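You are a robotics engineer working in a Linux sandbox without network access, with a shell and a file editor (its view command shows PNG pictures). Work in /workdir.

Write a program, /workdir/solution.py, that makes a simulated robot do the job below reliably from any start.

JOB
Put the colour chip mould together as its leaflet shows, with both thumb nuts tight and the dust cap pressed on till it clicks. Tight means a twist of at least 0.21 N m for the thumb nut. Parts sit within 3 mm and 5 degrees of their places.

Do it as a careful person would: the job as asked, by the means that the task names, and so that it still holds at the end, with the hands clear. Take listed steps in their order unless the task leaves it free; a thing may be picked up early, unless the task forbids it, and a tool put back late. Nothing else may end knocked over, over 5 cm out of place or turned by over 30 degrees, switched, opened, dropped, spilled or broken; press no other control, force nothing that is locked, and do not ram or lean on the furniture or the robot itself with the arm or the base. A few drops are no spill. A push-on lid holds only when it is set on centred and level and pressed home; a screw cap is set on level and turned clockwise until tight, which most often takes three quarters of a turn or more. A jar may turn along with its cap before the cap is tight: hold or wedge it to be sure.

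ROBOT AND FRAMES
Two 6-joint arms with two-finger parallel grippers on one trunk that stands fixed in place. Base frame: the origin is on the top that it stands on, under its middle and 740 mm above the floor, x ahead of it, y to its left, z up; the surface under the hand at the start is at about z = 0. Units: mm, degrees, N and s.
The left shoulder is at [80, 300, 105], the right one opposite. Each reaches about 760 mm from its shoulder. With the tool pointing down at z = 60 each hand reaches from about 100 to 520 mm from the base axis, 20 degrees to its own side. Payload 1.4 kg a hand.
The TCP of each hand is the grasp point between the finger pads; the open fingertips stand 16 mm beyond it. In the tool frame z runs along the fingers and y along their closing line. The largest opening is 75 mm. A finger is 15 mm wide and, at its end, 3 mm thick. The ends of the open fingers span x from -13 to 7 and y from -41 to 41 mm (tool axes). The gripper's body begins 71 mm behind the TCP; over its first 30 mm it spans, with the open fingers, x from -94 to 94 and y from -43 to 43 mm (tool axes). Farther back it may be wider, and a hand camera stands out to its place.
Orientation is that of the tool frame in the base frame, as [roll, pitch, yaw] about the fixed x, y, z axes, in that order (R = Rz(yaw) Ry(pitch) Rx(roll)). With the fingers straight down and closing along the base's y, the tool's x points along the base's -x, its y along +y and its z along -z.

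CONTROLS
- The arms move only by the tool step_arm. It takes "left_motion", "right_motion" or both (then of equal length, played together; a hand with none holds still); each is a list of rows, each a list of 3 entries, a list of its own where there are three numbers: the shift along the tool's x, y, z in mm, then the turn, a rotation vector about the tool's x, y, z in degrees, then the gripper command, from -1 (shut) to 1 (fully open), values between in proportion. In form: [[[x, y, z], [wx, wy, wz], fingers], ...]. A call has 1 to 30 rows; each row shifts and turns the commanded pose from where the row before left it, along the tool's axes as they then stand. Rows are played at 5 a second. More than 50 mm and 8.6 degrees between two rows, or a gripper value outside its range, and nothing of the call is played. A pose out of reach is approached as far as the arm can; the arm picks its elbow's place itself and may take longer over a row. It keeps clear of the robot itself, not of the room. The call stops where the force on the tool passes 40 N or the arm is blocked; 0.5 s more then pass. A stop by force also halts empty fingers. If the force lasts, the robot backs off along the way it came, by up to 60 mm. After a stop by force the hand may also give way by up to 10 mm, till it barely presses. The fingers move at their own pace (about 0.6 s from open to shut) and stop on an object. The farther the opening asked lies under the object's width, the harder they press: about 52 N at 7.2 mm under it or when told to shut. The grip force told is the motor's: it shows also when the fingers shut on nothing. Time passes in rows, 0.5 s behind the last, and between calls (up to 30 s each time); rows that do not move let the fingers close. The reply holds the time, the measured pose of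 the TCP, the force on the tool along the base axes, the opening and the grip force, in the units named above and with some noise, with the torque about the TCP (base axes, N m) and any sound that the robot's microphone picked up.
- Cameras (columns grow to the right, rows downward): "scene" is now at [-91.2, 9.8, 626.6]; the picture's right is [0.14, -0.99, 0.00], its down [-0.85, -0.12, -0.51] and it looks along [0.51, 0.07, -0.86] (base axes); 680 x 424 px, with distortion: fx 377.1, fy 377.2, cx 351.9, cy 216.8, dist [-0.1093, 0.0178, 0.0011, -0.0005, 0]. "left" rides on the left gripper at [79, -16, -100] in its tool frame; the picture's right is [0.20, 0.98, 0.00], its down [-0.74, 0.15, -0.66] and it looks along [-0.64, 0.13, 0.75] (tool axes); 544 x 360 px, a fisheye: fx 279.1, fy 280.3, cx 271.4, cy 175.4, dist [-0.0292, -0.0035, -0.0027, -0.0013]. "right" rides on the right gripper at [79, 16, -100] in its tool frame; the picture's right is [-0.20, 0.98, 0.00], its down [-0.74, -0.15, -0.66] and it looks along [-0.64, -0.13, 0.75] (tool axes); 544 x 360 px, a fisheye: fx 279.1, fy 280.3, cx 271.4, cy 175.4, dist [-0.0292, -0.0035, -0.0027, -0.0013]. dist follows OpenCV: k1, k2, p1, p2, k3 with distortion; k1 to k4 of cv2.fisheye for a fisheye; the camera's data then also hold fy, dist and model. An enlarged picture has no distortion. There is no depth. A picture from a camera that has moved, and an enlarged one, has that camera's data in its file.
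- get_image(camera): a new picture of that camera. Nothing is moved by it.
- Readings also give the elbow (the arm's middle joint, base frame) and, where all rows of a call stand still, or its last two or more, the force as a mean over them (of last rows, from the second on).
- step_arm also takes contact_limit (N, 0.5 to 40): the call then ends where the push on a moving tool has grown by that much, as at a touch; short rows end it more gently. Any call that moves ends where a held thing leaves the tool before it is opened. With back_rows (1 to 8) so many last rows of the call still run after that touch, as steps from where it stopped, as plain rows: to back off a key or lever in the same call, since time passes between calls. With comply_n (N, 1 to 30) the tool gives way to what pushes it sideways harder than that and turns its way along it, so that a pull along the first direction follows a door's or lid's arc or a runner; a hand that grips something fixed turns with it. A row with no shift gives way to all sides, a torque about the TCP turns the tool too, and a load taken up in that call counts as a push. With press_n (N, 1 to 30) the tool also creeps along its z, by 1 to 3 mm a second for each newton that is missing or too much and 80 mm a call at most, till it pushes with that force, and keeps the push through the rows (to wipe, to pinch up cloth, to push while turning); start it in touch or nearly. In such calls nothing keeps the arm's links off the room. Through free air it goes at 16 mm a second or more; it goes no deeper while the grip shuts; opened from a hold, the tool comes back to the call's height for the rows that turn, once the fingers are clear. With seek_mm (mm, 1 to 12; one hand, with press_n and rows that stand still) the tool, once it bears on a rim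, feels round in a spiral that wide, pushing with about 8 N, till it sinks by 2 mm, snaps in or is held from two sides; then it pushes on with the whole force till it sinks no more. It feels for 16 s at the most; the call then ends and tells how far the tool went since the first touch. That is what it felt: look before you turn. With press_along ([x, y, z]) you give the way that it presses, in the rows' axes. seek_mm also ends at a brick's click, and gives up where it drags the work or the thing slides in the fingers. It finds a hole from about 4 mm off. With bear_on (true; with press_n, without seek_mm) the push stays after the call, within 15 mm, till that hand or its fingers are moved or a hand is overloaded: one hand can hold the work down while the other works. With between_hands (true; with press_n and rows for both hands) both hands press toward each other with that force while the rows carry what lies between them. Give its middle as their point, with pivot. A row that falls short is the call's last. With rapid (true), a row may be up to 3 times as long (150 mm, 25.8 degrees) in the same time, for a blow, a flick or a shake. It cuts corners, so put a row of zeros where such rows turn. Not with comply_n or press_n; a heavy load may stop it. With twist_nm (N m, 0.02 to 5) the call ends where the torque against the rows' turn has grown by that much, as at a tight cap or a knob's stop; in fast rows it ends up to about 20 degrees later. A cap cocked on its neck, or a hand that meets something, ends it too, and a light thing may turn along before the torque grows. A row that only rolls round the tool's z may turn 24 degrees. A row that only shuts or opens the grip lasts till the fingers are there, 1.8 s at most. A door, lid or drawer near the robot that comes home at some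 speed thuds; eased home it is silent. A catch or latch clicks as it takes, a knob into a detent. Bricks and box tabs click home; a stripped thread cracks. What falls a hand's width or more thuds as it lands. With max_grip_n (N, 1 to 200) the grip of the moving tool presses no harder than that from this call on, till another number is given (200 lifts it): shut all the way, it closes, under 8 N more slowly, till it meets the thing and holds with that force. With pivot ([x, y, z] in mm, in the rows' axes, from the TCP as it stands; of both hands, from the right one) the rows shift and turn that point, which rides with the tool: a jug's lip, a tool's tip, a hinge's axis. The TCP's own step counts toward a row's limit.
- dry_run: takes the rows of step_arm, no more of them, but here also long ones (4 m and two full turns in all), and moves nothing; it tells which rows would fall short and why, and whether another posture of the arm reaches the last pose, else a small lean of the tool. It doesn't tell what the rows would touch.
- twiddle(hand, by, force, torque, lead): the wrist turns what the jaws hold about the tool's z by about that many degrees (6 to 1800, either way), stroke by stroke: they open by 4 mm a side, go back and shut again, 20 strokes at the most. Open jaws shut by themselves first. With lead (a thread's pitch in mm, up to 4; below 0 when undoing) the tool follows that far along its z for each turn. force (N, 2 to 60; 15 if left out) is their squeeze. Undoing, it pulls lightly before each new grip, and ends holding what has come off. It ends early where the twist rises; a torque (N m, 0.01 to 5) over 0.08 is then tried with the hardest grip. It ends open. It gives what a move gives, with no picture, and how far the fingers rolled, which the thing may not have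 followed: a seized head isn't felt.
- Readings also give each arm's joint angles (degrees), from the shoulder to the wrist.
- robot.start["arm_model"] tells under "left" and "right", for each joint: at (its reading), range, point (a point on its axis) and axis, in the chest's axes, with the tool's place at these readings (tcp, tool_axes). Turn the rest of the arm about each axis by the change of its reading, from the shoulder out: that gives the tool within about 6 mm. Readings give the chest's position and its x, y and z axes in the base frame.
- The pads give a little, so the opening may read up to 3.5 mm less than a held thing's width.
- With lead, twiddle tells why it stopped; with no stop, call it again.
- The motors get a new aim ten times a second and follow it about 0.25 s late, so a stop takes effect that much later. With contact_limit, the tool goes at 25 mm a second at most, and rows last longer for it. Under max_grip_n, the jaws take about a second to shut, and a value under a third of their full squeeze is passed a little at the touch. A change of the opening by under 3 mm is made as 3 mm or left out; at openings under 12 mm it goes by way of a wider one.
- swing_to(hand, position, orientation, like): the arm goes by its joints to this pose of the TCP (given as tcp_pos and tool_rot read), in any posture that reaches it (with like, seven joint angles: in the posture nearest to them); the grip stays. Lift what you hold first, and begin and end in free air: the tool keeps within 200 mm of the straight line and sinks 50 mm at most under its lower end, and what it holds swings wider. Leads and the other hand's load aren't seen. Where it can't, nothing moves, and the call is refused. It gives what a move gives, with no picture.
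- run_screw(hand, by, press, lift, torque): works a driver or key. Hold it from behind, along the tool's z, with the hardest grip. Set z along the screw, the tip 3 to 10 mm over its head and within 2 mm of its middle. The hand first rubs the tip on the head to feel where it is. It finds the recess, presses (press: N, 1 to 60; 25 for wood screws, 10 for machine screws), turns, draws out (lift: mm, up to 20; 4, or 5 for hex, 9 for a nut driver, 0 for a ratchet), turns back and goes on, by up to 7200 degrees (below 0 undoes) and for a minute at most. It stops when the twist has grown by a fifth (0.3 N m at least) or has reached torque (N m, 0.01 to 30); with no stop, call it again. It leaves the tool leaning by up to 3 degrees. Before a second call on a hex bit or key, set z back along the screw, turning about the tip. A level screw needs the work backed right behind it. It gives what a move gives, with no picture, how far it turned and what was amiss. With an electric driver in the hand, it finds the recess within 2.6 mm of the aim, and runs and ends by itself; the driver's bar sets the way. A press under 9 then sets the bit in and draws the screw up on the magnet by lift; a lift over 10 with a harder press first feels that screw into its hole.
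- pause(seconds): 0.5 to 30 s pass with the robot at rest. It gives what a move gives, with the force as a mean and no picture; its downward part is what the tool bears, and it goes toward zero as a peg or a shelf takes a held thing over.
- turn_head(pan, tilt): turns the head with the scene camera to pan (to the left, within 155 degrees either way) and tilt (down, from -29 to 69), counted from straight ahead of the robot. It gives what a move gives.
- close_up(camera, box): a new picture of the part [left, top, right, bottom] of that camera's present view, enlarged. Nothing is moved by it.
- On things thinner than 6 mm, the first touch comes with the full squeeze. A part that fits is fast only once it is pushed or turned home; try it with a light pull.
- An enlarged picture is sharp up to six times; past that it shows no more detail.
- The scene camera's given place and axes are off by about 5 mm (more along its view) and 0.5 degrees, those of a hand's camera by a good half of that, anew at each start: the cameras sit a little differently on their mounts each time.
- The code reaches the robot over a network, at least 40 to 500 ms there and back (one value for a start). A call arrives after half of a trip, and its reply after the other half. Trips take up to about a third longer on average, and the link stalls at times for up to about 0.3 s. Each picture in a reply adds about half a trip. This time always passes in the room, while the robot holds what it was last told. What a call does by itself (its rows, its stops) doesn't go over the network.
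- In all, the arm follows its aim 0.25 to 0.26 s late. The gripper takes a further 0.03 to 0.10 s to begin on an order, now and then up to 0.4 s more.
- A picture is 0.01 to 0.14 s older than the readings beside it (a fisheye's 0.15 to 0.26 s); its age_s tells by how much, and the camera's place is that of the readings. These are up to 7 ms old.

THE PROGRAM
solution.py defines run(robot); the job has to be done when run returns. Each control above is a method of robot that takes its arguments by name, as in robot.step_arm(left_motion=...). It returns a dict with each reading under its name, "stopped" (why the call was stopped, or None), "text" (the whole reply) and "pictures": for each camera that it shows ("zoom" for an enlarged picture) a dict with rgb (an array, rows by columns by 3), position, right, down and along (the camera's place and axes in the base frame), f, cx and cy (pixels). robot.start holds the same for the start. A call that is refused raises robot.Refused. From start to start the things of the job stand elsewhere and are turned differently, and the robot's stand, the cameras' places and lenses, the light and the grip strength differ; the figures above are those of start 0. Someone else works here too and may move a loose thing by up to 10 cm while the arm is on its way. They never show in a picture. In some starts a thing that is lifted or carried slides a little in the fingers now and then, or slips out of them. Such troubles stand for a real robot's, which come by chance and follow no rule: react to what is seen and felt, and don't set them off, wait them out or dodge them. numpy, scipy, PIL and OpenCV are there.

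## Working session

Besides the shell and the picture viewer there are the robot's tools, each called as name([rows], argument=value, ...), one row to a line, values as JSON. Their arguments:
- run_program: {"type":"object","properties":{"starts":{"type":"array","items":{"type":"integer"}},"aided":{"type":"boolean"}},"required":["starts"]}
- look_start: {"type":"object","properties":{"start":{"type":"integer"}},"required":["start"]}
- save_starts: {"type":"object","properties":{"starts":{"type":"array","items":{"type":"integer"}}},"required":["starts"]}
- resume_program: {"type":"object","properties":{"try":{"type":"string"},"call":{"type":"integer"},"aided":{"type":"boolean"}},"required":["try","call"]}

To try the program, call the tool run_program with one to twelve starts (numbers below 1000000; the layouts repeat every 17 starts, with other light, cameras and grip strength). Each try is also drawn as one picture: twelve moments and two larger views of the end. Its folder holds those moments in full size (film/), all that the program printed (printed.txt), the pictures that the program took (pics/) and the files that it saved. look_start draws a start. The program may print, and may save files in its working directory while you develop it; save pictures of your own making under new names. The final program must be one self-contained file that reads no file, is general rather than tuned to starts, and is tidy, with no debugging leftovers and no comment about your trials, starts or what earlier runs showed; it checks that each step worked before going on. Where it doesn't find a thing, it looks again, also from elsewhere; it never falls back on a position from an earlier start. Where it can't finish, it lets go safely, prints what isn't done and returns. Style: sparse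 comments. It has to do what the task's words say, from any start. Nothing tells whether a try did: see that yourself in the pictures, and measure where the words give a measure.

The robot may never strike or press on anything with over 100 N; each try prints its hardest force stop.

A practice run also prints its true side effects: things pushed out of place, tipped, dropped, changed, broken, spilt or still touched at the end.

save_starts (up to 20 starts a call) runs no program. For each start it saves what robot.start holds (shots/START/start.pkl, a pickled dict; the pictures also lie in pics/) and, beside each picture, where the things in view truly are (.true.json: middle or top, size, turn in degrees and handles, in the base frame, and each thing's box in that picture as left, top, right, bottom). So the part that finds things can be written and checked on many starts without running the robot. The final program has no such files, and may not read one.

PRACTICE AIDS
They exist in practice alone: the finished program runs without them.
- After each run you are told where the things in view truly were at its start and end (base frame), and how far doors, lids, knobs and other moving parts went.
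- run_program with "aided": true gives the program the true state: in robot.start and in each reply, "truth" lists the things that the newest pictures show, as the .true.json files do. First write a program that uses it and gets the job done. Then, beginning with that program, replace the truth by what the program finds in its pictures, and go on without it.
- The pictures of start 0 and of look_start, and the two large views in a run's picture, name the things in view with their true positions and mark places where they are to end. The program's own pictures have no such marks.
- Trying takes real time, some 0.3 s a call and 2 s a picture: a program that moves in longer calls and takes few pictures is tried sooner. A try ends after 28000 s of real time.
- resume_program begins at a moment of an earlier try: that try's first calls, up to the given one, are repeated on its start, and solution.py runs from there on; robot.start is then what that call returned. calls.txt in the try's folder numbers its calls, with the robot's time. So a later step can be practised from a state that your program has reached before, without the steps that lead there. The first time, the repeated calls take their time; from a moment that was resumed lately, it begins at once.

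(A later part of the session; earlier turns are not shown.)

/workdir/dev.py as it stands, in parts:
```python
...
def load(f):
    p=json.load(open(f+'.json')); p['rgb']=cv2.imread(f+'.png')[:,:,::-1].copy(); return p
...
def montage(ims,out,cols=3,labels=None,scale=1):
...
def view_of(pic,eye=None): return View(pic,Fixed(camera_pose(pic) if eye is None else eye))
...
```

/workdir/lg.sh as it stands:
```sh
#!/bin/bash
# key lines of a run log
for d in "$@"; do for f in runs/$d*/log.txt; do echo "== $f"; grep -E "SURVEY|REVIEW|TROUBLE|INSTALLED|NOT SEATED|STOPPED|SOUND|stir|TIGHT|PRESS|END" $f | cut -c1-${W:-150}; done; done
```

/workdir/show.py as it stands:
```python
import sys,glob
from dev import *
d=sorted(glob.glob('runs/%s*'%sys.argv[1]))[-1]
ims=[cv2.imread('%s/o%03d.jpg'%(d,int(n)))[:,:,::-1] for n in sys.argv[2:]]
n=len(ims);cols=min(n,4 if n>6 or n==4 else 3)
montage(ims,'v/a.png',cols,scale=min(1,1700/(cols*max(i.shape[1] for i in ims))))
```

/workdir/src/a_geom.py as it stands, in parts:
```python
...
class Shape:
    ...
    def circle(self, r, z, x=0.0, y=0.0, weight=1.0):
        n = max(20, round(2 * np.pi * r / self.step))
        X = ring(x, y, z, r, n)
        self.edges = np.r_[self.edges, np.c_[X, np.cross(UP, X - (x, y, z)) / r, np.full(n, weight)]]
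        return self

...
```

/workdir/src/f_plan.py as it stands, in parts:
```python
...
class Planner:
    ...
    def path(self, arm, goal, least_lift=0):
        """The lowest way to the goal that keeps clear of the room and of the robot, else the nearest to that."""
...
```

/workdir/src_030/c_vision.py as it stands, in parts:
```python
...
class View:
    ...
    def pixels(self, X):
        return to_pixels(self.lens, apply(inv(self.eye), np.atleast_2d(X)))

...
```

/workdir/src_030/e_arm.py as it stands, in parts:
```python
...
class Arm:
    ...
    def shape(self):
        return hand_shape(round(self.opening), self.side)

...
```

```bash
cd /workdir; W=200 ./lg.sh 031_start91 031_start95 031_start87 031_start92 031_start88
```

```text
== runs/031_start91/log.txt
   13 TROUBLE QH6154 Qhull precision error: Initial simplex is flat (facet 1 is coplanar with the interior point)
   18 TROUBLE QH6154 Qhull precision error: Initial simplex is flat (facet 1 is coplanar with the interior point)
   22 TROUBLE QH6154 Qhull precision error: Initial simplex is flat (facet 1 is coplanar with the interior point)
   25 TROUBLE QH6154 Qhull precision error: Initial simplex is flat (facet 1 is coplanar with the interior point)
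   28 TROUBLE QH6154 Qhull precision error: Initial simplex is flat (facet 1 is coplanar with the interior point)
   35 TROUBLE QH6154 Qhull precision error: Initial simplex is flat (facet 1 is coplanar with the interior point)
   41 TROUBLE QH6154 Qhull precision error: Initial simplex is flat (facet 1 is coplanar with the interior point)
   47 TROUBLE QH6154 Qhull precision error: Initial simplex is flat (facet 1 is coplanar with the interior point)
   54 TROUBLE QH6154 Qhull precision error: Initial simplex is flat (facet 1 is coplanar with the interior point)
   61 TROUBLE QH6154 Qhull precision error: Initial simplex is flat (facet 1 is coplanar with the interior point)
   68 TROUBLE QH6154 Qhull precision error: Initial simplex is flat (facet 1 is coplanar with the interior point)
   74 END too many troubles cpu 16
== runs/031_start95/log.txt
  601 SURVEY missing ['cavity insert'] off [-4.6  1.   0. ]
  759 INSTALLED runner block [-0.2  0.4  0.  -0.   0.  -0.4] clock 242.4 call 128
  843 INSTALLED cavity insert [-0.2  0.1  0.   0.   0.   0. ] clock 301.0 call 163
 1028 TROUBLE no cavity insert is in sight call 254 in ['install', 'find']
 1240 TROUBLE the cavity insert is not where it was call 342 in ['install', 'take']
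 1446 INSTALLED cavity insert [ 0.  -0.2  0.  -0.  -0.  -0.1] clock 874.1 call 434
 1513 NOT SEATED core pin [ 0.8  1.6 -7.2  0.1 -0.3 75. ] clock 928.8 call 465
 1518 NOT SEATED core pin [ 1.6  0.8 -6.7  1.1  0.5 75. ] clock 934.5 call 468
 1525 NOT SEATED core pin [ 0.3  1.6 -5.7  0.4 -0.1 75. ] clock 940.6 call 471
 1536 NOT SEATED core pin [ 0.  0. -0. -0. -0. 75.] clock 951.6 call 475
 1603 NOT SEATED core pin [   1.8   -0.1   -4.1    0.3    0.7 -150. ] clock 1011.2 call 507
 1606 NOT SEATED core pin [   1.9   -0.    -4.5   -1.4    1.2 -150. ] clock 1015.4 call 510
 1611 NOT SEATED core pin [  -0.1    1.    -3.9    0.4    0.1 -150. ] clock 1021.5 call 513
 1618 NOT SEATED core pin [   1.4   -2.    -4.    -1.3    2.4 -150. ] clock 1031.3 call 517
 1678 INSTALLED core pin [  0.   -0.2  -0.   -0.   -0.  105. ] clock 1094.5 call 549
 1683 NOT SEATED core pin [   1.6    0.    -4.2   -1.8    0.3 -150. ] clock 1098.9 call 552
 1688 NOT SEATED core pin [  -0.4    1.1   -3.7    0.5    0.3 -150. ] clock 1105.2 call 555
 1694 NOT SEATED core pin [   1.4   -1.9   -3.4   -0.8    2.8 -150. ] clock 1114.8 call 559
 1745 NOT SEATED core pin [  0.6   0.6  -4.    0.4  -0.2 165. ] clock 1168.4 call 589
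 1748 NOT SEATED core pin [  0.8   0.5  -3.8   1.5   0.1 165. ] clock 1172.1 call 592
 1753 NOT SEATED core pin [ -1.3   1.3  -3.6   0.   -0.8 165. ] clock 1178.3 call 595
 1761 NOT SEATED core pin [  0.9  -1.9  -2.6   1.9  -2.1 165. ] clock 1188.2 call 599
 1808 NOT SEATED core pin [  1.    0.4  -3.6   0.5   0.  105. ] clock 1236.8 call 627
 1812 NOT SEATED core pin [  1.    0.4  -3.2   1.5   1.  105. ] clock 1240.6 call 630
 1817 NOT SEATED core pin [ -1.1   1.2  -3.4   0.3  -0.4 105. ] clock 1246.9 call 633
 1824 NOT SEATED core pin [  0.8  -2.   -3.    1.9  -0.1 105. ] clock 1256.7 call 637
 1871 INSTALLED core pin [  -0.5   -0.3    0.    -0.     0.  -180. ] clock 1309.2 call 667
 1923 INSTALLED guide pin [ 0.1 -0.1  0.  -0.  -0.  45. ] clock 1367.0 call 700
 2082 INSTALLED guide pin [  0.1  -0.2   0.   -0.    0.  -15. ] clock 1543.2 call 795
 2099 REVIEW [True, False, True, False, True, True, True]
 2289   stir 3.5
 2338   STOPPED stopped in row 3 (left hand): the force on the tool passed its limit at 40 N (the readings are from after the stop); the commanded pose is now the measured one
 2338 TROUBLE the left arm was stopped: stopped in row 3 (left hand): the force on the tool passed its limit at 40 N (the readings are from after the stop); the commanded pose is now the measured one 
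 2422   stir 3.5
 2451   stir 3.5
 2483   stir 3.5
 2511   stir 3.5
 2522   stir 3.5
 2550   stir 3.5
 2571   stir 3.5
 2596   stir 3.5
 2605   stir 3.5
 2630   stir 3.5
 2639 TROUBLE the cavity insert does not go in call 1061 in ['install', 'insert']
 2718   stir 3.5
 2750   stir 3.5
 2783   stir 3.5
 2813   stir 3.5
 2823   stir 3.5
 2852   stir 3.5
 2864   stir 3.5
 2894   stir 3.5
 2925   stir 3.5
 2953   stir 3.5
 2964   stir 3.5
 2974 TROUBLE the cavity insert does not go in call 1211 in ['install', 'insert']
 3113   stir 3.5
 3142   stir 3.5
 3172   stir 3.5
 3196   stir 3.5
 3222   stir 3.5
 3253   stir 3.5
 3279   stir 3.5
 3314   stir 3.5
 3323 TROUBLE the cavity insert does not go in call 1378 in ['install', 'insert']
 3406   stir 3.5
 3416   stir 3.5
 3443   stir 3.5
 3471   stir 3.5
 3498   stir 3.5
 3524   stir 3.5
 3551   stir 3.5
 3576   stir 3.5
 3608   stir 3.5
 3617 TROUBLE the cavity insert does not go in call 1513 in ['install', 'insert']
 3700   stir 3.5
 3727   stir 3.5
 3737   stir 3.5
 3763   stir 3.5
 3790   stir 3.5
 3815   stir 3.5
 3842   stir 3.5
 3870   stir 3.5
 3894   stir 3.5
 3902 TROUBLE the cavity insert does not go in call 1656 in ['install', 'insert']
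 3985   stir 3.5
 4011   stir 3.5
 4039   stir 3.5
 4066   stir 3.5
 4093   stir 3.5
 4117   stir 3.5
 4146   stir 3.5
 4174   stir 3.5
 4183 TROUBLE the cavity insert does not go in call 1793 in ['install', 'insert']
 4277   stir 3.5
 4307   stir 3.5
 4337   stir 3.5
 4365   stir 3.5
 4394   stir 3.5
 4404   stir 3.5
 4437   stir 3.5
 4471   stir 3.5
 4484   stir 3.5
 4522   stir 3.5
 4534 TROUBLE the cavity insert does not go in call 1947 in ['install', 'insert']
 4642   stir 3.5
 4650   stir 3.5
 4676   stir 3.5
 4701   stir 3.5
 4724   stir 3.5
 4746   stir 3.5
 4771   stir 3.5
 4797   stir 3.5
 4826   stir 3.5
 4835 TROUBLE the cavity insert does not go in call 2093 in ['install', 'insert']
 4938   stir 3.5
 4967   stir 3.5
 4996   stir 3.5
 5028   stir 3.5
 5060   stir 3.5
 5094   stir 3.5
 5126   stir 3.5
 5151   stir 3.5
 5161 END too many troubles cpu 547
== runs/031_start87/log.txt
  607 SURVEY missing ['cavity insert'] off [7.6 4.  0. ]
  744 INSTALLED runner block [   0.3   -0.     0.     0.     0.  -179.9] clock 206.5 call 124
  808 INSTALLED cavity insert [ 0.1 -0.1 -0.   0.   0.   0.2] clock 250.4 call 159
  970 TROUBLE no cavity insert is in sight call 250 in ['install', 'find']
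 1148 TROUBLE no cavity insert is in sight call 343 in ['install', 'find']
 1308 TROUBLE no cavity insert is in sight call 436 in ['install', 'find']
 1454 TROUBLE no cavity insert is in sight call 529 in ['install', 'find']
 1601 TROUBLE no cavity insert is in sight call 622 in ['install', 'find']
 1725 TROUBLE no cavity insert is in sight call 715 in ['install', 'find']
 1855 TROUBLE no cavity insert is in sight call 808 in ['install', 'find']
 1982 TROUBLE no cavity insert is in sight call 901 in ['install', 'find']
 2114 TROUBLE no cavity insert is in sight call 994 in ['install', 'find']
 2247 TROUBLE no cavity insert is in sight call 1087 in ['install', 'find']
 2384 TROUBLE the left arm does not get to its goal call 1184 in ['install', 'insert', 'travel', 'reach']
 2486 END too many troubles cpu 498
== runs/031_start92/log.txt
  584 SURVEY missing ['dust cap'] off [ 5.7 -3.2  0. ]
  729 INSTALLED runner block [ 0.9  0.1  0.  -0.  -0.   0.4] clock 194.4 call 118
  863 INSTALLED cavity insert [-0.3 -0.1  0.   0.   0.  -0.3] clock 280.3 call 188
  957   stir 3.5
  970   stir 2
  980   stir 2
  991   stir 2
 1009 INSTALLED cavity insert [0.1 0.  0.  0.  0.  0.4] clock 372.0 call 253
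 1062   stir 3.5
 1102 INSTALLED core pin [ 0.2  0.1 -0.   0.   0.  75. ] clock 430.1 call 295
 1156   stir 3.5
 1182   stir 3.5
 1204   stir 3.5
 1237 INSTALLED core pin [ -0.1   0.1  -0.    0.    0.  105. ] clock 522.4 call 359
 1307 INSTALLED guide pin [  0.2   0.3  -0.   -0.    0.  165. ] clock 583.0 call 396
 1465 INSTALLED guide pin [ -0.1  -0.1  -0.    0.    0.  -15. ] clock 727.0 call 494
 1470 REVIEW [True, True, True, True, True, True, True]
 1540   stir 3.5
 1572 INSTALLED top plate [ 0.1 -0.5 -0.  -0.  -0.   0.1] clock 794.8 call 539
 1619 INSTALLED thumb nut [ -0.   -0.   -0.1  -0.    0.  150. ] clock 839.1 call 574
 1627 TROUBLE the thumb nut is not where it was call 578 in ['install', 'approach', 'inspect']
 1710 TROUBLE the thumb nut is not where it was call 618 in ['install', 'approach']
 1792 TROUBLE the thumb nut is not where it was call 657 in ['install', 'approach']
 1878 TROUBLE the thumb nut is not where it was call 697 in ['install', 'approach', 'inspect']
 1957 TROUBLE the thumb nut is not where it was call 735 in ['install', 'approach']
 2037 TROUBLE the thumb nut is not where it was call 773 in ['install', 'approach']
 2116 TROUBLE the thumb nut is not where it was call 810 in ['install', 'approach']
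 2195 TROUBLE the thumb nut is not where it was call 850 in ['install', 'approach']
 2276 TROUBLE the thumb nut is not where it was call 887 in ['install', 'approach']
 2346 TROUBLE the thumb nut is not where it was call 921 in ['install', 'approach', 'inspect']
 2426 TROUBLE the thumb nut is not where it was call 959 in ['install', 'approach', 'inspect']
 2510 END too many troubles cpu 622
== runs/031_start88/log.txt
  676 SURVEY missing [] off [ 5.8 -2.8  0.8]
  853 INSTALLED runner block [ -0.2   0.1   0.    0.   -0.  179.9] clock 268.4 call 134
 1033   stir 3.5
 1061 INSTALLED cavity insert [-0.1 -0.   0.   0.  -0.  -0. ] clock 418.9 call 207
 1273 INSTALLED cavity insert [-0.1  0.2 -0.  -0.  -0.  -0.1] clock 574.7 call 295
 1342 INSTALLED core pin [ -0.3  -0.2  -0.    0.   -0.  -30. ] clock 635.6 call 326
 1638 INSTALLED core pin [  0.    0.2  -0.   -0.    0.  120. ] clock 886.1 call 429
 1713 INSTALLED guide pin [  -0.    -0.7   -0.     0.    -0.  -105. ] clock 962.4 call 469
 1799 INSTALLED guide pin [ -0.1   0.2  -0.   -0.   -0.  105. ] clock 1042.8 call 507
 1811 REVIEW [True, True, True, True, True, True, True]
 1908 INSTALLED top plate [ 0.1  0.6 -0.   0.   0.   0. ] clock 1142.6 call 564
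 1967   stir 3.5
 1996   stir 3.5
 2024   stir 3.5
 2050   stir 3.5
 2086   stir 3.5
 2118   stir 3.5
 2149   stir 3.5
 2190 INSTALLED thumb nut [ -0.3   0.   -0.    0.    0.  -75. ] clock 1352.2 call 683
 2312 INSTALLED thumb nut [ 0.   0.1 -0.   0.  -0.  90. ] clock 1477.7 call 752
 3624 TIGHT left 40 turned 2249 [0.0, -0.01, -0.02, 0.02, -0.01, 0.1, 0.17, 0.2, 0.22, 0.28, 0.34, 0.31, 0.34, 0.44]
 3671 TIGHT left 30 turned 2147 [-0.01, -0.01, 0.02, 0.01, 0.0, -0.01, -0.02, 0.02, 0.16, 0.34, 0.39, 0.34, 0.41, 0.49]
 3696 TIGHT left 80 turned 2258 [0.34, 0.41, 0.49, -0.01, -0.03, -0.01, -0.01, 0.0, -0.03, 0.03, -0.01, -0.07, 0.03, 0.47]
 3779 INSTALLED sprue bush [   0.2   -0.1   -0.    -0.     0.  -150. ] clock 2630.0 call 1365
 3857 INSTALLED locating ring [  0.3  -0.3  -0.    0.    0.  -75. ] clock 2704.9 call 1405
 3980 INSTALLED dust cap [  -0.2    0.4   -0.     0.    -0.  -150. ] clock 2855.1 call 1490
 3997   SOUND heard: snap [-0.8, 0.4, 12.9]
 4001 PRESS True [-0.1 -0.1 18.1]
 4001 END None cpu 496 clock 2877.3 calls 1504
```

```bash
cd /workdir && awk '$1>=843 && $1<=1540' runs/031_start95/log.txt | cut -c1-190 | grep -v "  go \|  grip"
```

```text
  843   o52 bolster score 0.92 seen 737 sur 3 d [-0.9 -0.7 -0.1] [-0.   0.1 -0.1] at [238.1  28.2  29.9] TRUE [244  28  42] t0 y-90.0
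  843   o53 cavity insert score 0.86 seen 266 sur 0 d [-0.1 -0.3  0.2] [-0.2  0.1  0. ] at [238.5  56.7  31.3] TRUE [244  57  31] t0 y89.0
  843 INSTALLED cavity insert [-0.2  0.1  0.   0.   0.   0. ] clock 301.0 call 163
  843 STATE setting in the cavity insert 163
  936   o54 polish cavity insert 0.70 [ 363.4 -272.    19.9] axis [-4.7  8.7  1.5] TRUE [244  57  31] t0 y89.0
  955   o55 polish cavity insert 0.75 [234.3  69.   41.9] axis [  0.3   0.5 -10. ] TRUE [244  57  31] t0 y89.0
  969   o56 polish cavity insert 0.75 [228.7   5.1  58.8] axis [ 1.1  0.4 -9.9] TRUE [244  57  31] t0 y89.0
  975   o57 polish cavity insert 0.91 [144.2 351.1  16.4] axis [-2.1 -0.9  9.7] TRUE [151 335  18] t12 y133.0
  977   o58 polish cavity insert 0.62 [208.3  29.4  60.7] axis [ 0.3  1.  -9.9] TRUE [244  57  31] t0 y89.0
  978   o59 polish cavity insert 0.91 [144.2 351.1  16.4] axis [-2.1 -0.9  9.7] TRUE [151 335  18] t12 y133.0
  988   o60 polish cavity insert 0.73 [227.6  23.5  55.2] axis [-10.    0.1  -1. ] TRUE [244  57  31] t0 y89.0
 1028 TROUBLE no cavity insert is in sight call 254 in ['install', 'find']
 1090   o61 polish cavity insert 0.72 [233.   65.7  41.1] axis [-0.1 -0.4 10. ] TRUE [244  57  31] t0 y89.0
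 1137   o62 polish cavity insert 0.86 [238.2  58.8  32.5] axis [ -0.2  -0.  -10. ] TRUE [244  57  31] t0 y89.0
 1156   o63 polish cavity insert 0.75 [228.8   5.4  58.5] axis [ 1.   0.9 -9.9] TRUE [244  57  31] t0 y89.0
 1165   o64 polish cavity insert 0.81 [144.  340.8  21.4] axis [-2.2 -0.6  9.7] TRUE [151 335  18] t12 y133.0
 1167   o65 polish cavity insert 0.81 [144.  340.8  21.4] axis [-2.2 -0.6  9.7] TRUE [151 335  18] t12 y133.0
 1179   o66 polish cavity insert 0.73 [232.5  20.1  56.6] axis [ 1.1 -0.1 -9.9] TRUE [244  57  31] t0 y89.0
 1180   o67 cavity insert score 0.70 seen 262 sur 1 d [ 0.7  2.  -2.8] [-1.9  0.1 -0.4] at [232.5  20.3  56.3] TRUE [244  57  31] t0 y89.0
 1185 plan cavity insert left cost 77.5 from [231.6  31.1  65.7] z [ 0.7 -7.4 -6.7] to [325.6 188.1  39.6] z [-0.  -7.1 -7.1] seat None [48, 48]
 1211   o68 cavity insert score 0.54 seen 223 sur 11 d [-1.8  7.4 -6.2] [1.4 4.3 0.4] at [230.6  27.6  50.8] TRUE [244  57  31] t0 y89.0
 1213   o69 polish cavity insert 0.54 [230.7  28.   50.5] axis [  0.4   0.  -10. ] TRUE [244  57  31] t0 y89.0
 1214   o70 cavity insert score 0.60 seen 224 sur 6 d [ 1.7  3.4 -4.4] [ 1.1  0.7 -0.1] at [231.3  38.2  49.6] TRUE [244  57  31] t0 y89.0
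 1219 plan cavity insert left cost 74.2 from [232.1  46.7  61.5] z [-0.1 -7.  -7.1] to [325.3 187.6  39.6] z [-0.  -7.1 -7.1] seat None [48, 48]
 1233   o71 cavity insert score 0.57 seen 169 sur 28 d [ 1.8  5.  -5. ] [ 0.6  0.2 -0. ] at [233.8  41.2  47.2] TRUE [244  57  31] t0 y89.0
 1240 TROUBLE the cavity insert is not where it was call 342 in ['install', 'take']
 1247 plan cavity insert right cost 80.0 from [233.3  25.   61.3] z [ 0.1  7.2 -7. ] to [ 263.5 -163.6   42.8] z [ 0.   7.1 -7.1] seat None [48, 48]
 1266   o72 cavity insert score 0.75 seen 142 sur 11 d [-0.8  0.2 -7.8] [-0.8  0.3 -0.8] at [232.7  39.2  41.2] TRUE [244  57  31] t0 y89.0
 1270   o73 polish cavity insert 0.74 [232.9  41.   40.4] axis [ -0.2   0.  -10. ] TRUE [244  57  31] t0 y89.0
 1271   o74 cavity insert score 0.76 seen 142 sur 1 d [-0.1 -1.6  0.7] [-0.1  0.4 -1.8] at [232.8  39.4  41.1] TRUE [244  57  31] t0 y89.0
 1280 plan cavity insert left cost 94.5 from [232.3  40.4  59.5] z [ -0.   0. -10.] to [325.4 179.5  39.5] z [  0.   0. -10.] seat None [54, 54]
 1302   o75 cavity insert score 0.55 seen 168 sur 11 d [ 1.5 10.1  0.7] [-0.9 -3.1  0. ] at [234.8  50.5  41.8] TRUE [244  57  31] t0 y89.0
 1303   o76 polish cavity insert 0.85 [238.7  56.3  31.8] axis [ 0.   0.3 10. ] TRUE [244  57  31] t0 y89.0
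 1303   o77 cavity insert score 0.95 seen 88 sur 0 d [ 0.   0.6 -0.8] [-0.   0.1 -0.2] at [238.7  56.9  31.1] TRUE [244  57  31] t0 y89.0
 1306 plan cavity insert left cost 41.8 from [239.1  57.9  49. ] z [ -0.  -0. -10.] to [325.9 179.3  39.5] z [  0.   0. -10.] seat None [54, 54]
 1314   o78 cavity insert score 0.91 seen 64 sur 0 d [-1.  -0.9  1. ] [-0.2 -0.1 -0.2] at [238.   55.9  31.5] TRUE [244  57  31] t0 y89.0
 1315   o79 polish cavity insert 0.83 [237.2  57.   33.3] axis [ 0.3 -0.1 10. ] TRUE [244  57  31] t0 y89.0
 1316   o80 cavity insert score 0.82 seen 267 sur 2 d [ 0.3 -0.5 -0.7] [0.2 0.5 0.4] at [237.5  56.5  32.6] TRUE [244  57  31] t0 y89.0
 1318 plan cavity insert left cost 40.1 from [237.9  57.   50.9] z [ -0.1   0.  -10. ] to [325.8 179.4  39.5] z [  0.   0. -10.] seat None [54, 54]
 1324   o81 cavity insert score 0.84 seen 261 sur 1 d [-0.1  0.4 -0.2] [-0.2 -0.1  0.3] at [237.7  56.5  32.3] TRUE [244  57  31] t0 y89.0
 1335   o82 cavity insert score 0.86 seen 283 sur 2 d [0.3 0.7 0.1] [ 0.1 -0.2  0.2] at [238.   56.8  73.5] TRUE [244  56  72] t0 y89.0
 1335   held [-1.3  0.3 17.4] axis [  0.   -0.2 -57.3]
 1347   o83 cavity insert score 0.84 seen 283 sur 0 d [0.1 0.1 0.3] [ 0.1 -0.2  0. ] at [320.2 178.   50.8] TRUE [327 177  50] t1 y60.0
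 1347   held [-1.3  0.3 17.4] axis [ -0.1  -0.3 -57.3]
 1361 plan cavity insert left cost 22.1 from [325.6 174.5  40.4] z [ 0.5  1.1 -9.9] to [237.8   3.1  49.4] z [ 0.  -1.3 -9.9] seat 0 [54, 54]
 1370   o84 cavity insert score 0.94 seen 291 sur 2 d [ 1.8  2.7 -1.5] [ 1.2 -1.8  0. ] at [328.8 180.2  20.6] TRUE [334 177  21] t0 y60.0
 1372   o85 polish cavity insert 0.94 [328.8 180.2  20.6] axis [-0.1 -0.2 10. ] TRUE [334 177  21] t0 y60.0
 1373   o86 cavity insert score 0.93 seen 287 sur 5 d [ 0.   0.1 -0.2] [ 0.8 -0.6  0. ] at [328.7 180.1  20.8] TRUE [334 177  21] t0 y60.0
 1374 plan cavity insert left cost 20.3 from [327.7 178.6  39.4] z [  0.1   0.1 -10. ] to [238.    0.8  49.8] z [  0.  -0. -10.] seat 0 [54, 54]
 1380   o87 cavity insert score 0.88 seen 278 sur 3 d [-0.9 -1.  -0.3] [ 0.  -0.3 -0.2] at [327.5 178.7  20.6] TRUE [334 177  21] t0 y60.0
 1392   o88 cavity insert score 0.84 seen 287 sur 2 d [-0.8 -0.7  0.2] [-0.5  0.2 -0.1] at [326.2 179.   63.1] TRUE [333 178  63] t1 y60.0
 1392   held [ 0.2  0.3 18.2] axis [ -0.8   0.1 -57.3]
 1407   o89 cavity insert score 0.82 seen 276 sur 0 d [ 0.   0.1 -0.1] [ 0.4 -0.  -0. ] at [238.4  -6.6  96.7] TRUE [244  -6  96] t0 y-90.0
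 1407   held [ 0.3  0.3 18.3] axis [ -1.1   0.1 -57.3]
 1407   o90 bolster score 0.96 seen 289 sur 1 d [-0.3 -1.2  0.1] [-0.1 -0.1 -0.1] at [237.9  27.1  30.3] TRUE [244  28  42] t0 y-90.0
 1416   o91 cavity insert score 0.86 seen 278 sur 0 d [ 0. -0. -0.] [-1.2 -0.1  0. ] at [237.5  -4.5  62.8] TRUE [242  -5  62] t0 y-91.0
 1416   held [ 0.3  0.3 18.3] axis [  0.1   0.  -57.3]
 1416   o92 bolster score 0.94 seen 243 sur 5 d [0.9 0.9 0.2] [-0.   0.1  0.2] at [238.9  28.9  30.5] TRUE [244  28  42] t0 y-90.0
 1429   height 13.8 off [-0.5 -0.6] F [-0.1, -0.7, -4.0]
 1431   height 11.0 off [-0.2 -0. ] F [0.6, -2.0, -1.6]
 1434   height 8.3 off [-0.3  0.3] F [-0.6, -0.5, -3.0]
 1437   height 2.6 off [-0.3  0.5] F [-0.3, 0.3, -1.8]
 1438   height 0.3 off [-0.9  0.2] F [0.0, 0.7, -1.9]
 1445   o93 bolster score 0.95 seen 412 sur 2 d [ 0.4  0.2 -0.2] [-0.1  0.1  0.1] at [239.2  28.6  30.2] TRUE [244  28  42] t0 y-90.0
 1446   o94 cavity insert score 0.91 seen 251 sur 1 d [-0.4  0.1  0.7] [-0.2  1.1 -0.1] at [238.5   0.3  32. ] TRUE [244   0  31] t0 y-91.0
 1446 INSTALLED cavity insert [ 0.  -0.2  0.  -0.  -0.  -0.1] clock 874.1 call 434
 1446 STATE setting in the core pin 434
 1449 plan core pin left cost 18.9 from [181.5 -62.3  40.8] z [ 0.1 -1.3 -9.9] to [225.9  67.   61.6] z [ 1.3 -0.3 -9.9] seat 0 [22, 22]
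 1452 plan core pin left cost 18.7 from [162.5 -33.2  41.1] z [ 0.2 -1.3 -9.9] to [225.9  67.   61.6] z [ 1.3 -0.3 -9.9] seat 0 [22, 22]
 1459   o95 core pin score 0.78 seen 96 sur 0 d [-0.  -1.3 -0.4] [-0.3 -0.3 -0. ] at [162.7 -36.6  22.4] TRUE [168 -35  23] t0 y71.0
 1459   o96 polish core pin 0.80 [162.3 -35.7  24. ] axis [-0.   0.1 10. ] TRUE [168 -35  23] t0 y71.0
 1460   o97 core pin score 0.79 seen 95 sur 1 d [-0.2  0.7  1.1] [-0.5 -0.1 -0. ] at [162.4 -35.9  23.6] TRUE [168 -35  23] t0 y71.0
 1462 plan core pin left cost 18.4 from [162.3 -33.6  40.8] z [ 0.1 -1.4 -9.9] to [225.9  67.   61.6] z [ 1.3 -0.3 -9.9] seat 0 [22, 22]
 1469   o98 core pin score 0.87 seen 97 sur 3 d [0.  1.  1.2] [ 0.  -0.3  0. ] at [162.5 -34.8  23.7] TRUE [168 -35  23] t0 y71.0
 1475   o99 core pin score 0.91 seen 53 sur 1 d [0.1 1.1 0.7] [-0.2  0.3 -0. ] at [162.3 -33.4  62.1] TRUE [168 -34  61] t1 y71.0
 1475   held [ 1.8  0.2 18.2] axis [ -7.8   0.3 -56.8]
 1481   o100 core pin score 0.90 seen 52 sur 6 d [ 1.4 -0.3 -1.8] [ 0.1  0.3 -0. ] at [228.7  64.1  93.4] TRUE [231  63  94] t1 y139.0
 1481   held [ 0.7  0.3 20.1] axis [ -8.1   0.3 -56.7]
 1482   o101 bolster score 0.89 seen 866 sur 8 d [1.9 0.8 0.6] [-0.  -0.5  0.2] at [241.   29.5  30.9] TRUE [244  28  42] t0 y-90.0
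 1483   o102 cavity insert score 0.48 seen 262 sur 15 d [-2.5  0.1  2.6] [-0.1 -0.  -0.6] at [236.6  57.8  33.9] TRUE [244   0  31] t0 y-91.0
 1491   o103 core pin score 0.86 seen 53 sur 1 d [-0.6  0.1  0.8] [-0.3  0.2  0. ] at [227.1  66.7  63.2] TRUE [232  66  63] t1 y140.0
 1491   held [ 1.   0.3 19.6] axis [ -8.3   0.5 -56.7]
 1491   o104 bolster score 0.88 seen 339 sur 3 d [-0.1 -0.   0.3] [-0.1 -0.2 -0.2] at [239.   29.3  30.5] TRUE [244  28  42] t0 y-90.0
 1493   o105 cavity insert score 0.47 seen 197 sur 11 d [-1.  -0.5  1.5] [-0.1  0.1 -1. ] at [237.9  57.4  32.8] TRUE [244   0  31] t0 y-91.0
 1500   height 15.5 off [0.8 0.6] F [0.1, 0.8, -1.0]
 1502   height 10.3 off [-0.1  0.2] F [-0.6, -0.6, 0.2]
 1504   height 0.5 off [ 0.5 -0.1] F [0.0, -0.5, 1.0]
 1512   o106 bolster score 0.92 seen 455 sur 5 d [ 0.7 -1.1 -0. ] [-0.2 -0.3 -0. ] at [239.6  28.5  30.2] TRUE [244  28  42] t0 y-90.0
 1513   o107 cavity insert score 0.38 seen 242 sur 5 d [-1.1 -0.1  1.6] [ 0.1 -0.   0.5] at [237.7  57.5  32.8] TRUE [244   0  31] t0 y-91.0
 1513   o108 core pin score 0.78 seen 57 sur 33 d [-1.3  0.9 -8.7] [0.1 0.2 0.1] at [226.5  67.9  34.6] TRUE [233  67  33] t0 y140.0
 1513 NOT SEATED core pin [ 0.8  1.6 -7.2  0.1 -0.3 75. ] clock 928.8 call 465
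 1518   o109 bolster score 0.90 seen 715 sur 2 d [ 0.3 -1.5  0.6] [-0.3  0.  -0. ] at [239.2  27.8  30.8] TRUE [244  28  42] t0 y-90.0
 1518   o110 cavity insert score 0.31 seen 203 sur 6 d [-0.5  0.   1.3] [-0.1  0.1  0.1] at [237.9  57.6  32.4] TRUE [244   0  31] t0 y-91.0
 1518   o111 core pin score 0.74 seen 55 sur 30 d [-0.2  0.8 -9.3] [-1.2  0.5 -0.1] at [227.2  67.7  33.7] TRUE [233  67  33] t0 y140.0
 1518 NOT SEATED core pin [ 1.6  0.8 -6.7  1.1  0.5 75. ] clock 934.5 call 468
 1524   o112 bolster score 0.92 seen 594 sur 7 d [1.6 1.2 0.2] [ 0.1 -0.3  0.2] at [240.4  30.3  30.4] TRUE [244  28  42] t0 y-90.0
 1525   o113 cavity insert score 0.40 seen 222 sur 6 d [-0.5 -0.9  1. ] [ 0.  0. -0.] at [237.9  57.6  31.9] TRUE [244   0  31] t0 y-91.0
 1525   o114 core pin score 0.80 seen 55 sur 22 d [ 0.1  0.4 -9.6] [-0.2  0.3  0.1] at [227.4  68.2  33.3] TRUE [233  67  33] t0 y140.0
 1525 NOT SEATED core pin [ 0.3  1.6 -5.7  0.4 -0.1 75. ] clock 940.6 call 471
 1534   o115 bolster score 0.90 seen 571 sur 9 d [-2.4 -1.2 -0.9] [ 0.3  0.3 -0.3] at [236.6  28.4  29.3] TRUE [244  28  42] t0 y-90.0
 1536   o116 cavity insert score 0.42 seen 234 sur 7 d [0.7 0.2 0.8] [-0.1  0.  -0.8] at [238.2  58.3  31.7] TRUE [244   0  31] t0 y-91.0
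 1536   o117 core pin score 0.37 seen 63 sur 1 d [-0.1 -2.4 -2.6] [-0.2  0.  -0. ] at [226.3  65.1  40.2] TRUE [233  67  33] t0 y140.0
 1536 NOT SEATED core pin [ 0.  0. -0. -0. -0. 75.] clock 951.6 call 475
 1540 plan core pin left cost 19.6 from [183.8 -63.4  40.8] z [-1.1 -0.7 -9.9] to [247.   -7.7  61.5] z [ 1.2 -0.7 -9.9] seat 1 [22, 22]
```

```bash
cd /workdir && python3 show.py 031_start95 57 64 66 68 73 55; grep -E "polish cavity|cavity insert score" runs/031_start87/log.txt | cut -c1-170 | sed -n 8,60p
```

```text
  786   o50 cavity insert score 0.81 seen 279 sur 0 d [0.  0.1 0. ] [-0.2 -0.1 -0. ] at [253.  149.2  65.1] TRUE [244 146  64] t1 y90.0
  808   o53 cavity insert score 0.85 seen 275 sur 1 d [0.2 0.4 0.9] [ 0.5 -0.   0.4] at [253.9 146.   31.9] TRUE [245 144  31] t0 y90.0
  871   o54 polish cavity insert 0.72 [219.6 156.7  62.3] axis [-1.  -0.9 -9.9] TRUE [245 144  31] t0 y90.0
  906   o55 polish cavity insert 0.78 [260.8 143.   54.7] axis [-0.6  3.6  9.3] TRUE [245 144  31] t0 y90.0
  927   o56 polish cavity insert 0.70 [240.2 149.6  69.2] axis [ 1.4 -0.8 -9.9] TRUE [245 144  31] t0 y90.0
 1037   o57 polish cavity insert 0.65 [225.9 155.9  57.2] axis [-1.4 -1.3 -9.8] TRUE [245 144  31] t0 y90.0
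 1039   o58 polish cavity insert 0.65 [307.9 -38.7  27.5] axis [-7.5 -6.6  0.1] TRUE [245 144  31] t0 y90.0
 1100   o59 polish cavity insert 0.66 [243.  147.5  63.2] axis [ -0.  -0. -10.] TRUE [245 144  31] t0 y90.0
 1176   o60 polish cavity insert 0.92 [164.1 399.7  18.4] axis [-2.3 -0.   9.7] TRUE [153 398  19] t13 y135.0
 1179   o61 polish cavity insert 0.92 [164.1 399.7  18.4] axis [-2.3 -0.   9.7] TRUE [153 398  19] t13 y135.0
 1215   o62 polish cavity insert 0.60 [226.9 163.7  56.3] axis [ 1.4 -0.8  9.9] TRUE [245 144  31] t0 y90.0
 1216   o63 polish cavity insert 0.67 [306.5   2.4  30.6] axis [5.8 6.  5.5] TRUE [245 144  31] t0 y90.0
 1270   o64 polish cavity insert 0.67 [243.2 147.6  63.3] axis [ -0.   0. -10.] TRUE [245 144  31] t0 y90.0
 1361   o65 polish cavity insert 0.86 [298.7  11.3  25.9] axis [7.6 6.5 0.1] TRUE [245 144  31] t0 y90.0
 1513   o66 polish cavity insert 0.63 [226.3 156.5  56.3] axis [1.3 1.1 9.9] TRUE [245 144  31] t0 y90.0
 1514   o67 polish cavity insert 0.87 [297.5  12.8  25.6] axis [ 7.5  6.6 -0.1] TRUE [245 144  31] t0 y90.0
 1569   o68 polish cavity insert 0.67 [242.9 147.5  63. ] axis [  0.1   0.  -10. ] TRUE [245 144  31] t0 y90.0
 1647   o69 polish cavity insert 0.63 [226.3 156.1  56.5] axis [1.4 1.1 9.8] TRUE [245 144  31] t0 y90.0
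 1648   o70 polish cavity insert 0.82 [298.1  11.7  30.7] axis [ 7.5  6.6 -0.2] TRUE [245 144  31] t0 y90.0
 1693   o71 polish cavity insert 0.68 [243.1 147.6  63.2] axis [ -0.   -0.1 -10. ] TRUE [245 144  31] t0 y90.0
 1776   o72 polish cavity insert 0.62 [226.  156.7  56.9] axis [1.4 1.  9.9] TRUE [245 144  31] t0 y90.0
 1777   o73 polish cavity insert 0.64 [302.2   8.1  32.6] axis [5.6 6.3 5.4] TRUE [245 144  31] t0 y90.0
 1823   o74 polish cavity insert 0.67 [243.1 147.1  63. ] axis [ -0.  -0. -10.] TRUE [245 144  31] t0 y90.0
 1904   o75 polish cavity insert 0.64 [310.2 -16.   27.9] axis [-7.4 -6.7  0.6] TRUE [245 144  31] t0 y90.0
 1949   o76 polish cavity insert 0.67 [242.9 147.4  63.3] axis [  0.2   0.  -10. ] TRUE [245 144  31] t0 y90.0
 2029   o77 polish cavity insert 0.61 [226.3 157.   56.4] axis [1.3 0.8 9.9] TRUE [245 144  31] t0 y90.0
 2030   o78 polish cavity insert 0.61 [320.8 -44.1  24.5] axis [-0.2  0.6 10. ] TRUE [245 144  31] t0 y90.0
 2077   o79 polish cavity insert 0.67 [243.3 147.6  63.2] axis [  0.   0. -10.] TRUE [245 144  31] t0 y90.0
 2165   o80 polish cavity insert 0.61 [226.3 156.1  56.7] axis [1.4 1.1 9.8] TRUE [245 144  31] t0 y90.0
 2211   o81 polish cavity insert 0.68 [243.  147.4  63.7] axis [  0.   0. -10.] TRUE [245 144  31] t0 y90.0
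 2300   o82 polish cavity insert 0.62 [228.3 163.2  54.4] axis [1.3 0.7 9.9] TRUE [245 144  31] t0 y90.0
 2325   o83 polish cavity insert 0.78 [245.2 142.   54.3] axis [-0.4  3.9  9.2] TRUE [245 144  31] t0 y90.0
 2325   o84 cavity insert score 0.78 seen 88 sur 0 d [-2.1 -4.4  2.3] [-0.5  0.1 -0.1] at [245.1 141.7  54.3] TRUE [245 144  31] t0 y90.0
 2342   o85 cavity insert score 0.29 seen 273 sur 7 d [ 2.1  5.4 -3.9] [-4.8  3.   3. ] at [247.6 147.7  49.4] TRUE [245 144  31] t0 y90.0
 2343   o86 polish cavity insert 0.83 [250.1 146.8  31.2] axis [ 0.2 -0.1 10. ] TRUE [245 144  31] t0 y90.0
 2343   o87 cavity insert score 0.93 seen 159 sur 1 d [ 0.2 -0.7 -0.8] [0.1 0.5 0.1] at [250.3 146.1  30.4] TRUE [245 144  31] t0 y90.0
 2354   o88 cavity insert score 0.87 seen 148 sur 5 d [3.5 1.5 0.6] [ 3.4 -2.4 -0.1] at [254.3 147.4  31.3] TRUE [245 144  31] t0 y90.0
 2354   o89 polish cavity insert 0.87 [254.3 147.4  31.3] axis [-0.4 -0.6 10. ] TRUE [245 144  31] t0 y90.0
 2355   o90 cavity insert score 0.90 seen 101 sur 0 d [-0.  -0.3  0.4] [-1.  -0.2 -0.2] at [254.3 147.2  31.7] TRUE [245 144  31] t0 y90.0
 2361   o91 cavity insert score 0.92 seen 99 sur 8 d [-0.3 -0.1 -1. ] [-1.7  1.3  0.3] at [254.  147.1  30.4] TRUE [245 144  31] t0 y90.0
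 2370   o92 cavity insert score 0.79 seen 273 sur 2 d [-0.2 -1.2 -0.3] [-0.   0.3  0.6] at [251.7 148.3  73.6] TRUE [243 145  74] t2 y90.0
 2424   o93 cavity insert score 0.96 seen 59 sur 1 d [-0.6  2.  -1.2] [-1.5 -1.2 -1.2] at [253.1 147.3  29.6] TRUE [245 143  31] t0 y91.0
 2424   o94 polish cavity insert 0.97 [253.4 146.6  30.9] axis [  0.1   0.1 -10. ] TRUE [245 143  31] t0 y91.0
 2425   o95 cavity insert score 0.97 seen 87 sur 0 d [ 0.1 -0.2  0.4] [-0.  -0.1  0.1] at [253.4 146.3  31.3] TRUE [245 143  31] t0 y91.0
 2443   o96 cavity insert score 0.96 seen 107 sur 0 d [-0.1 -1.   0.5] [-0.2  0.7 -0.2] at [253.3 145.5  31.4] TRUE [245 143  31] t0 y91.0
 2444   o97 polish cavity insert 0.84 [253.2 145.2  31.2] axis [ 0.2  0.  10. ] TRUE [245 143  31] t0 y91.0
 2445   o98 cavity insert score 0.93 seen 113 sur 1 d [0.1 0.2 0.2] [-0.1  0.4 -0. ] at [253.3 145.5  31.4] TRUE [245 143  31] t0 y91.0
 2456   o99 cavity insert score 0.94 seen 82 sur 0 d [-0.2  1.3  0.1] [ 0.  -0.1  0.2] at [253.4 146.6  31.4] TRUE [245 143  31] t0 y91.0
 2457   o100 polish cavity insert 0.94 [253.4 146.6  31.4] axis [ 0.  0. 10.] TRUE [245 143  31] t0 y91.0
 2457   o101 cavity insert score 0.94 seen 96 sur 0 d [ 0.1  0.  -0.1] [ 0.  0. -0.] at [253.5 146.6  31.4] TRUE [245 143  31] t0 y91.0
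 2463   o102 cavity insert score 0.90 seen 66 sur 1 d [-0.1 -0.8 -0.2] [ 0.2 -0.1 -0.1] at [253.4 145.9  30.9] TRUE [245 143  31] t0 y91.0
 2472   o103 cavity insert score 0.79 seen 279 sur 4 d [-0.4 -0.  -0.8] [ 0.8  0.3 -1. ] at [252.3 148.1  73.2] TRUE [244 145  74] t3 y92.0
```

View /workdir/v/a.png

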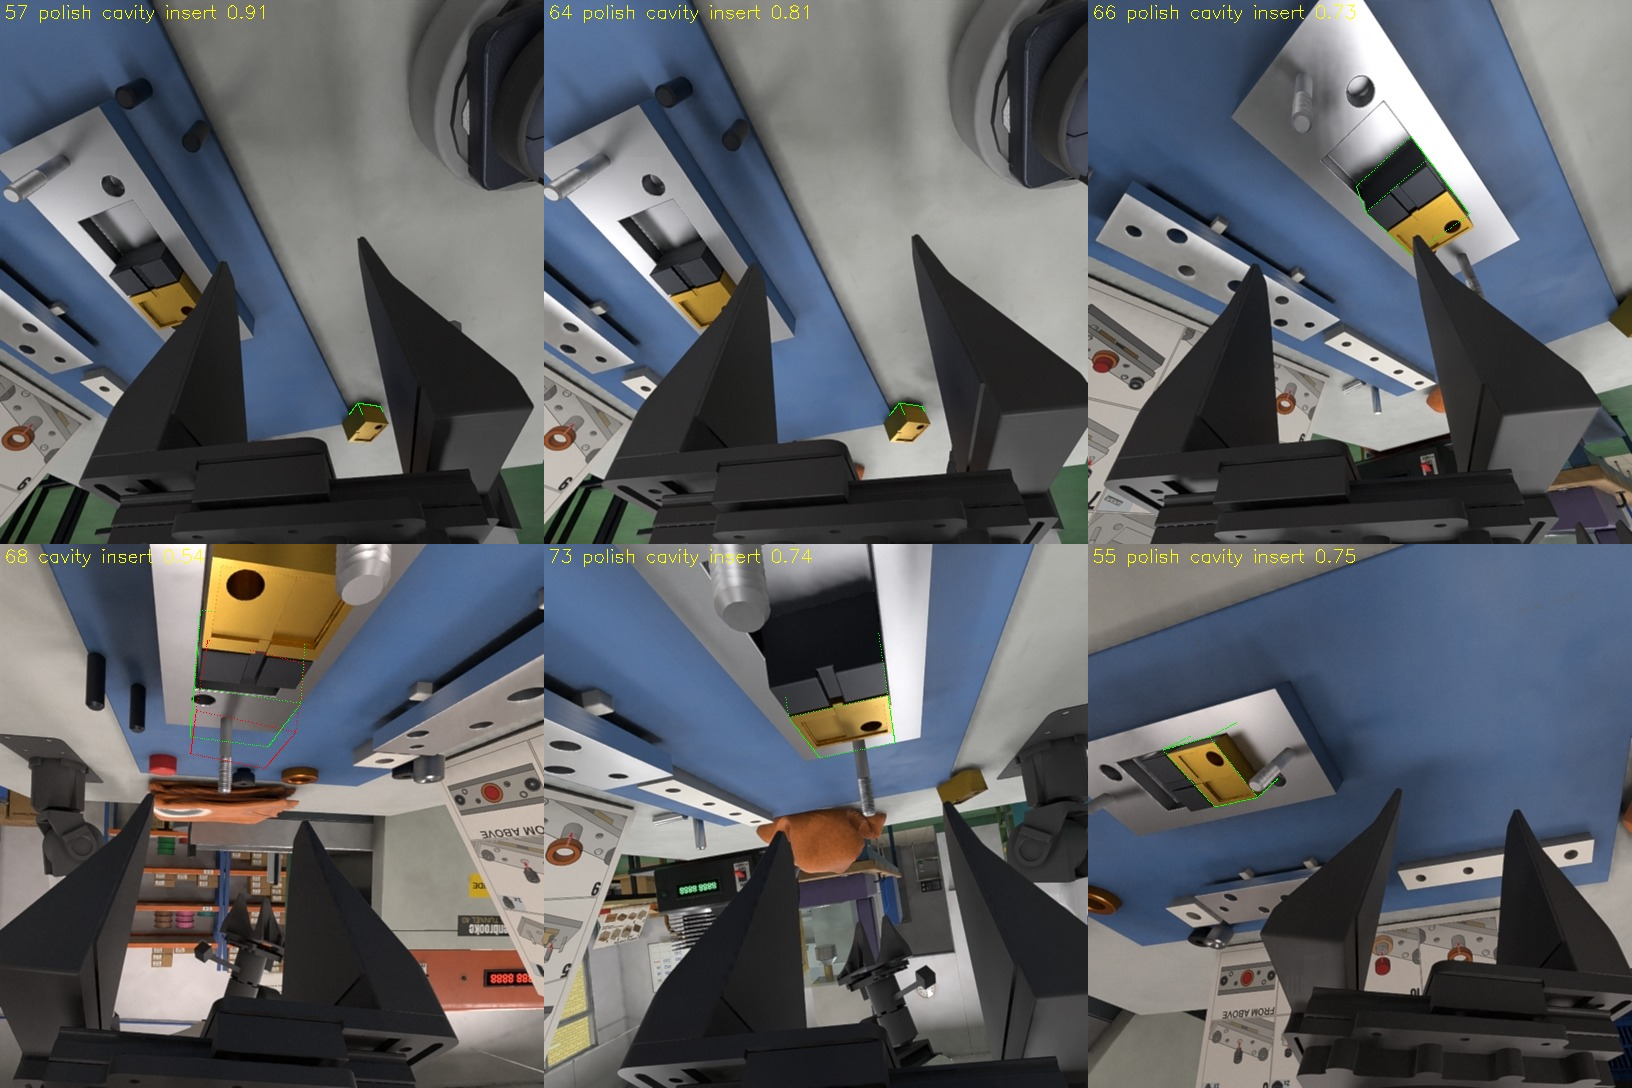

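```bash
cd /workdir && cat > t12.py <<'E'
from dev import *
import sys
run=sys.argv[1];a,b=int(sys.argv[2]),int(sys.argv[3]);P=np.array(eval(sys.argv[4]),float)
d=sorted(glob.glob('runs/%s*'%run))[-1]
ims=[];lab=[]
for f in sorted(glob.glob(d+'/pics/*.png')):
    n=int(os.path.basename(f).split('_')[0])
    if a<=n<=b:
        p=load(f[:-4]);v=view_of(p)
        if len(sys.argv)>5 and p['rgb'].shape[0]!=p['rgb'].shape[1] and 'zoom' in f: continue
        im=p['rgb'].copy();uv=v.pixels(P)[0]
        if np.abs(uv).max()<5000: cv2.circle(im,tuple(int(x) for x in uv),25,(255,0,0),2)
        ims.append(im);lab.append(os.path.basename(f)[:-4])
print(lab)
montage(ims[:20],'v/a.png',5,lab,scale=0.5)
E
ls runs/031_start95/pics | grep png | sed -n 60,130p | tr '\n' ' '; sed -n 163,256p runs/031_start95/calls.txt | cut -c1-110 | grep -v step_arm | head -70
```

```text
1140_zoom.png 1147_zoom.png 114_zoom.png 1156_zoom.png 1161_zoom.png 1164_zoom.png 1176_zoom.png 1189_zoom.png 1203_zoom.png 120_zoom.png 1219_zoom.png 1233_zoom.png 1246_zoom.png 1260_zoom.png 127_zoom.png 1292_zoom.png 1298_zoom.png 1308_zoom.png 1311_zoom.png 1326_zoom.png 132_zoom.png 1331_zoom.png 1338_zoom.png 1343_zoom.png 1346_zoom.png 1357_zoom.png 136_zoom.png 1370_zoom.png 1382_zoom.png 1393_zoom.png 1405_zoom.png 1419_zoom.png 1432_zoom.png 1460_zoom.png 1465_zoom.png 1471_zoom.png 1476_zoom.png 1480_zoom.png 148_zoom.png 1495_zoom.png 1507_zoom.png 1518_zoom.png 1531_zoom.png 153_zoom.png 1543_zoom.png 1555_zoom.png 1568_zoom.png 157_zoom.png 1597_zoom.png 1602_zoom.png 1610_zoom.png 1615_zoom.png 1620_zoom.png 1634_zoom.png 1649_zoom.png 1661_zoom.png 166_zoom.png 1675_zoom.png 1688_zoom.png 1701_zoom.png 1714_zoom.png 172_zoom.png 1742_zoom.png 1748_zoom.png 174_zoom.png 1755_zoom.png 1761_zoom.png 1765_zoom.png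 1780_zoom.png 1792_zoom.png 1803_zoom.png 163 301.5 s close_up
164 302.8 s dry_run
169 316.0 s turn_head
170 316.3 s get_image
171 316.9 s close_up
172 317.5 s close_up
173 318.1 s close_up
174 318.7 s close_up
175 319.2 s close_up
176 319.8 s close_up
177 320.7 s dry_run
178 321.2 s dry_run
181 334.2 s close_up
182 334.9 s dry_run
183 335.4 s dry_run
184 336.1 s dry_run
189 352.5 s close_up
190 356.3 s dry_run
191 356.8 s dry_run
193 363.9 s close_up
194 366.6 s dry_run
198 377.5 s dry_run
199 378.0 s dry_run
201 384.9 s close_up
202 387.4 s dry_run
203 387.8 s dry_run
205 393.0 s close_up
206 394.9 s dry_run
210 402.4 s dry_run
211 402.8 s dry_run
213 406.5 s close_up
214 407.4 s dry_run
215 407.8 s dry_run
217 411.4 s close_up
218 414.5 s dry_run
222 423.8 s dry_run
224 429.4 s close_up
225 431.8 s dry_run
226 432.1 s dry_run
228 436.4 s close_up
229 440.4 s dry_run
231 443.6 s close_up
232 447.6 s dry_run
234 453.3 s close_up
235 453.9 s dry_run
239 461.4 s dry_run
241 465.3 s close_up
242 466.0 s dry_run
244 469.5 s close_up
245 470.2 s dry_run
249 479.5 s dry_run
251 484.7 s close_up
252 485.4 s dry_run
254 488.9 s close_up
```

```bash
cd /workdir && python3 t12.py 031_start95 169 235 "(144,335,18)" 1
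```

```text
['172_zoom', '174_zoom', '187_zoom', '195_scene', '207_zoom', '216_zoom', '220_zoom', '229_zoom', '233_zoom']
```

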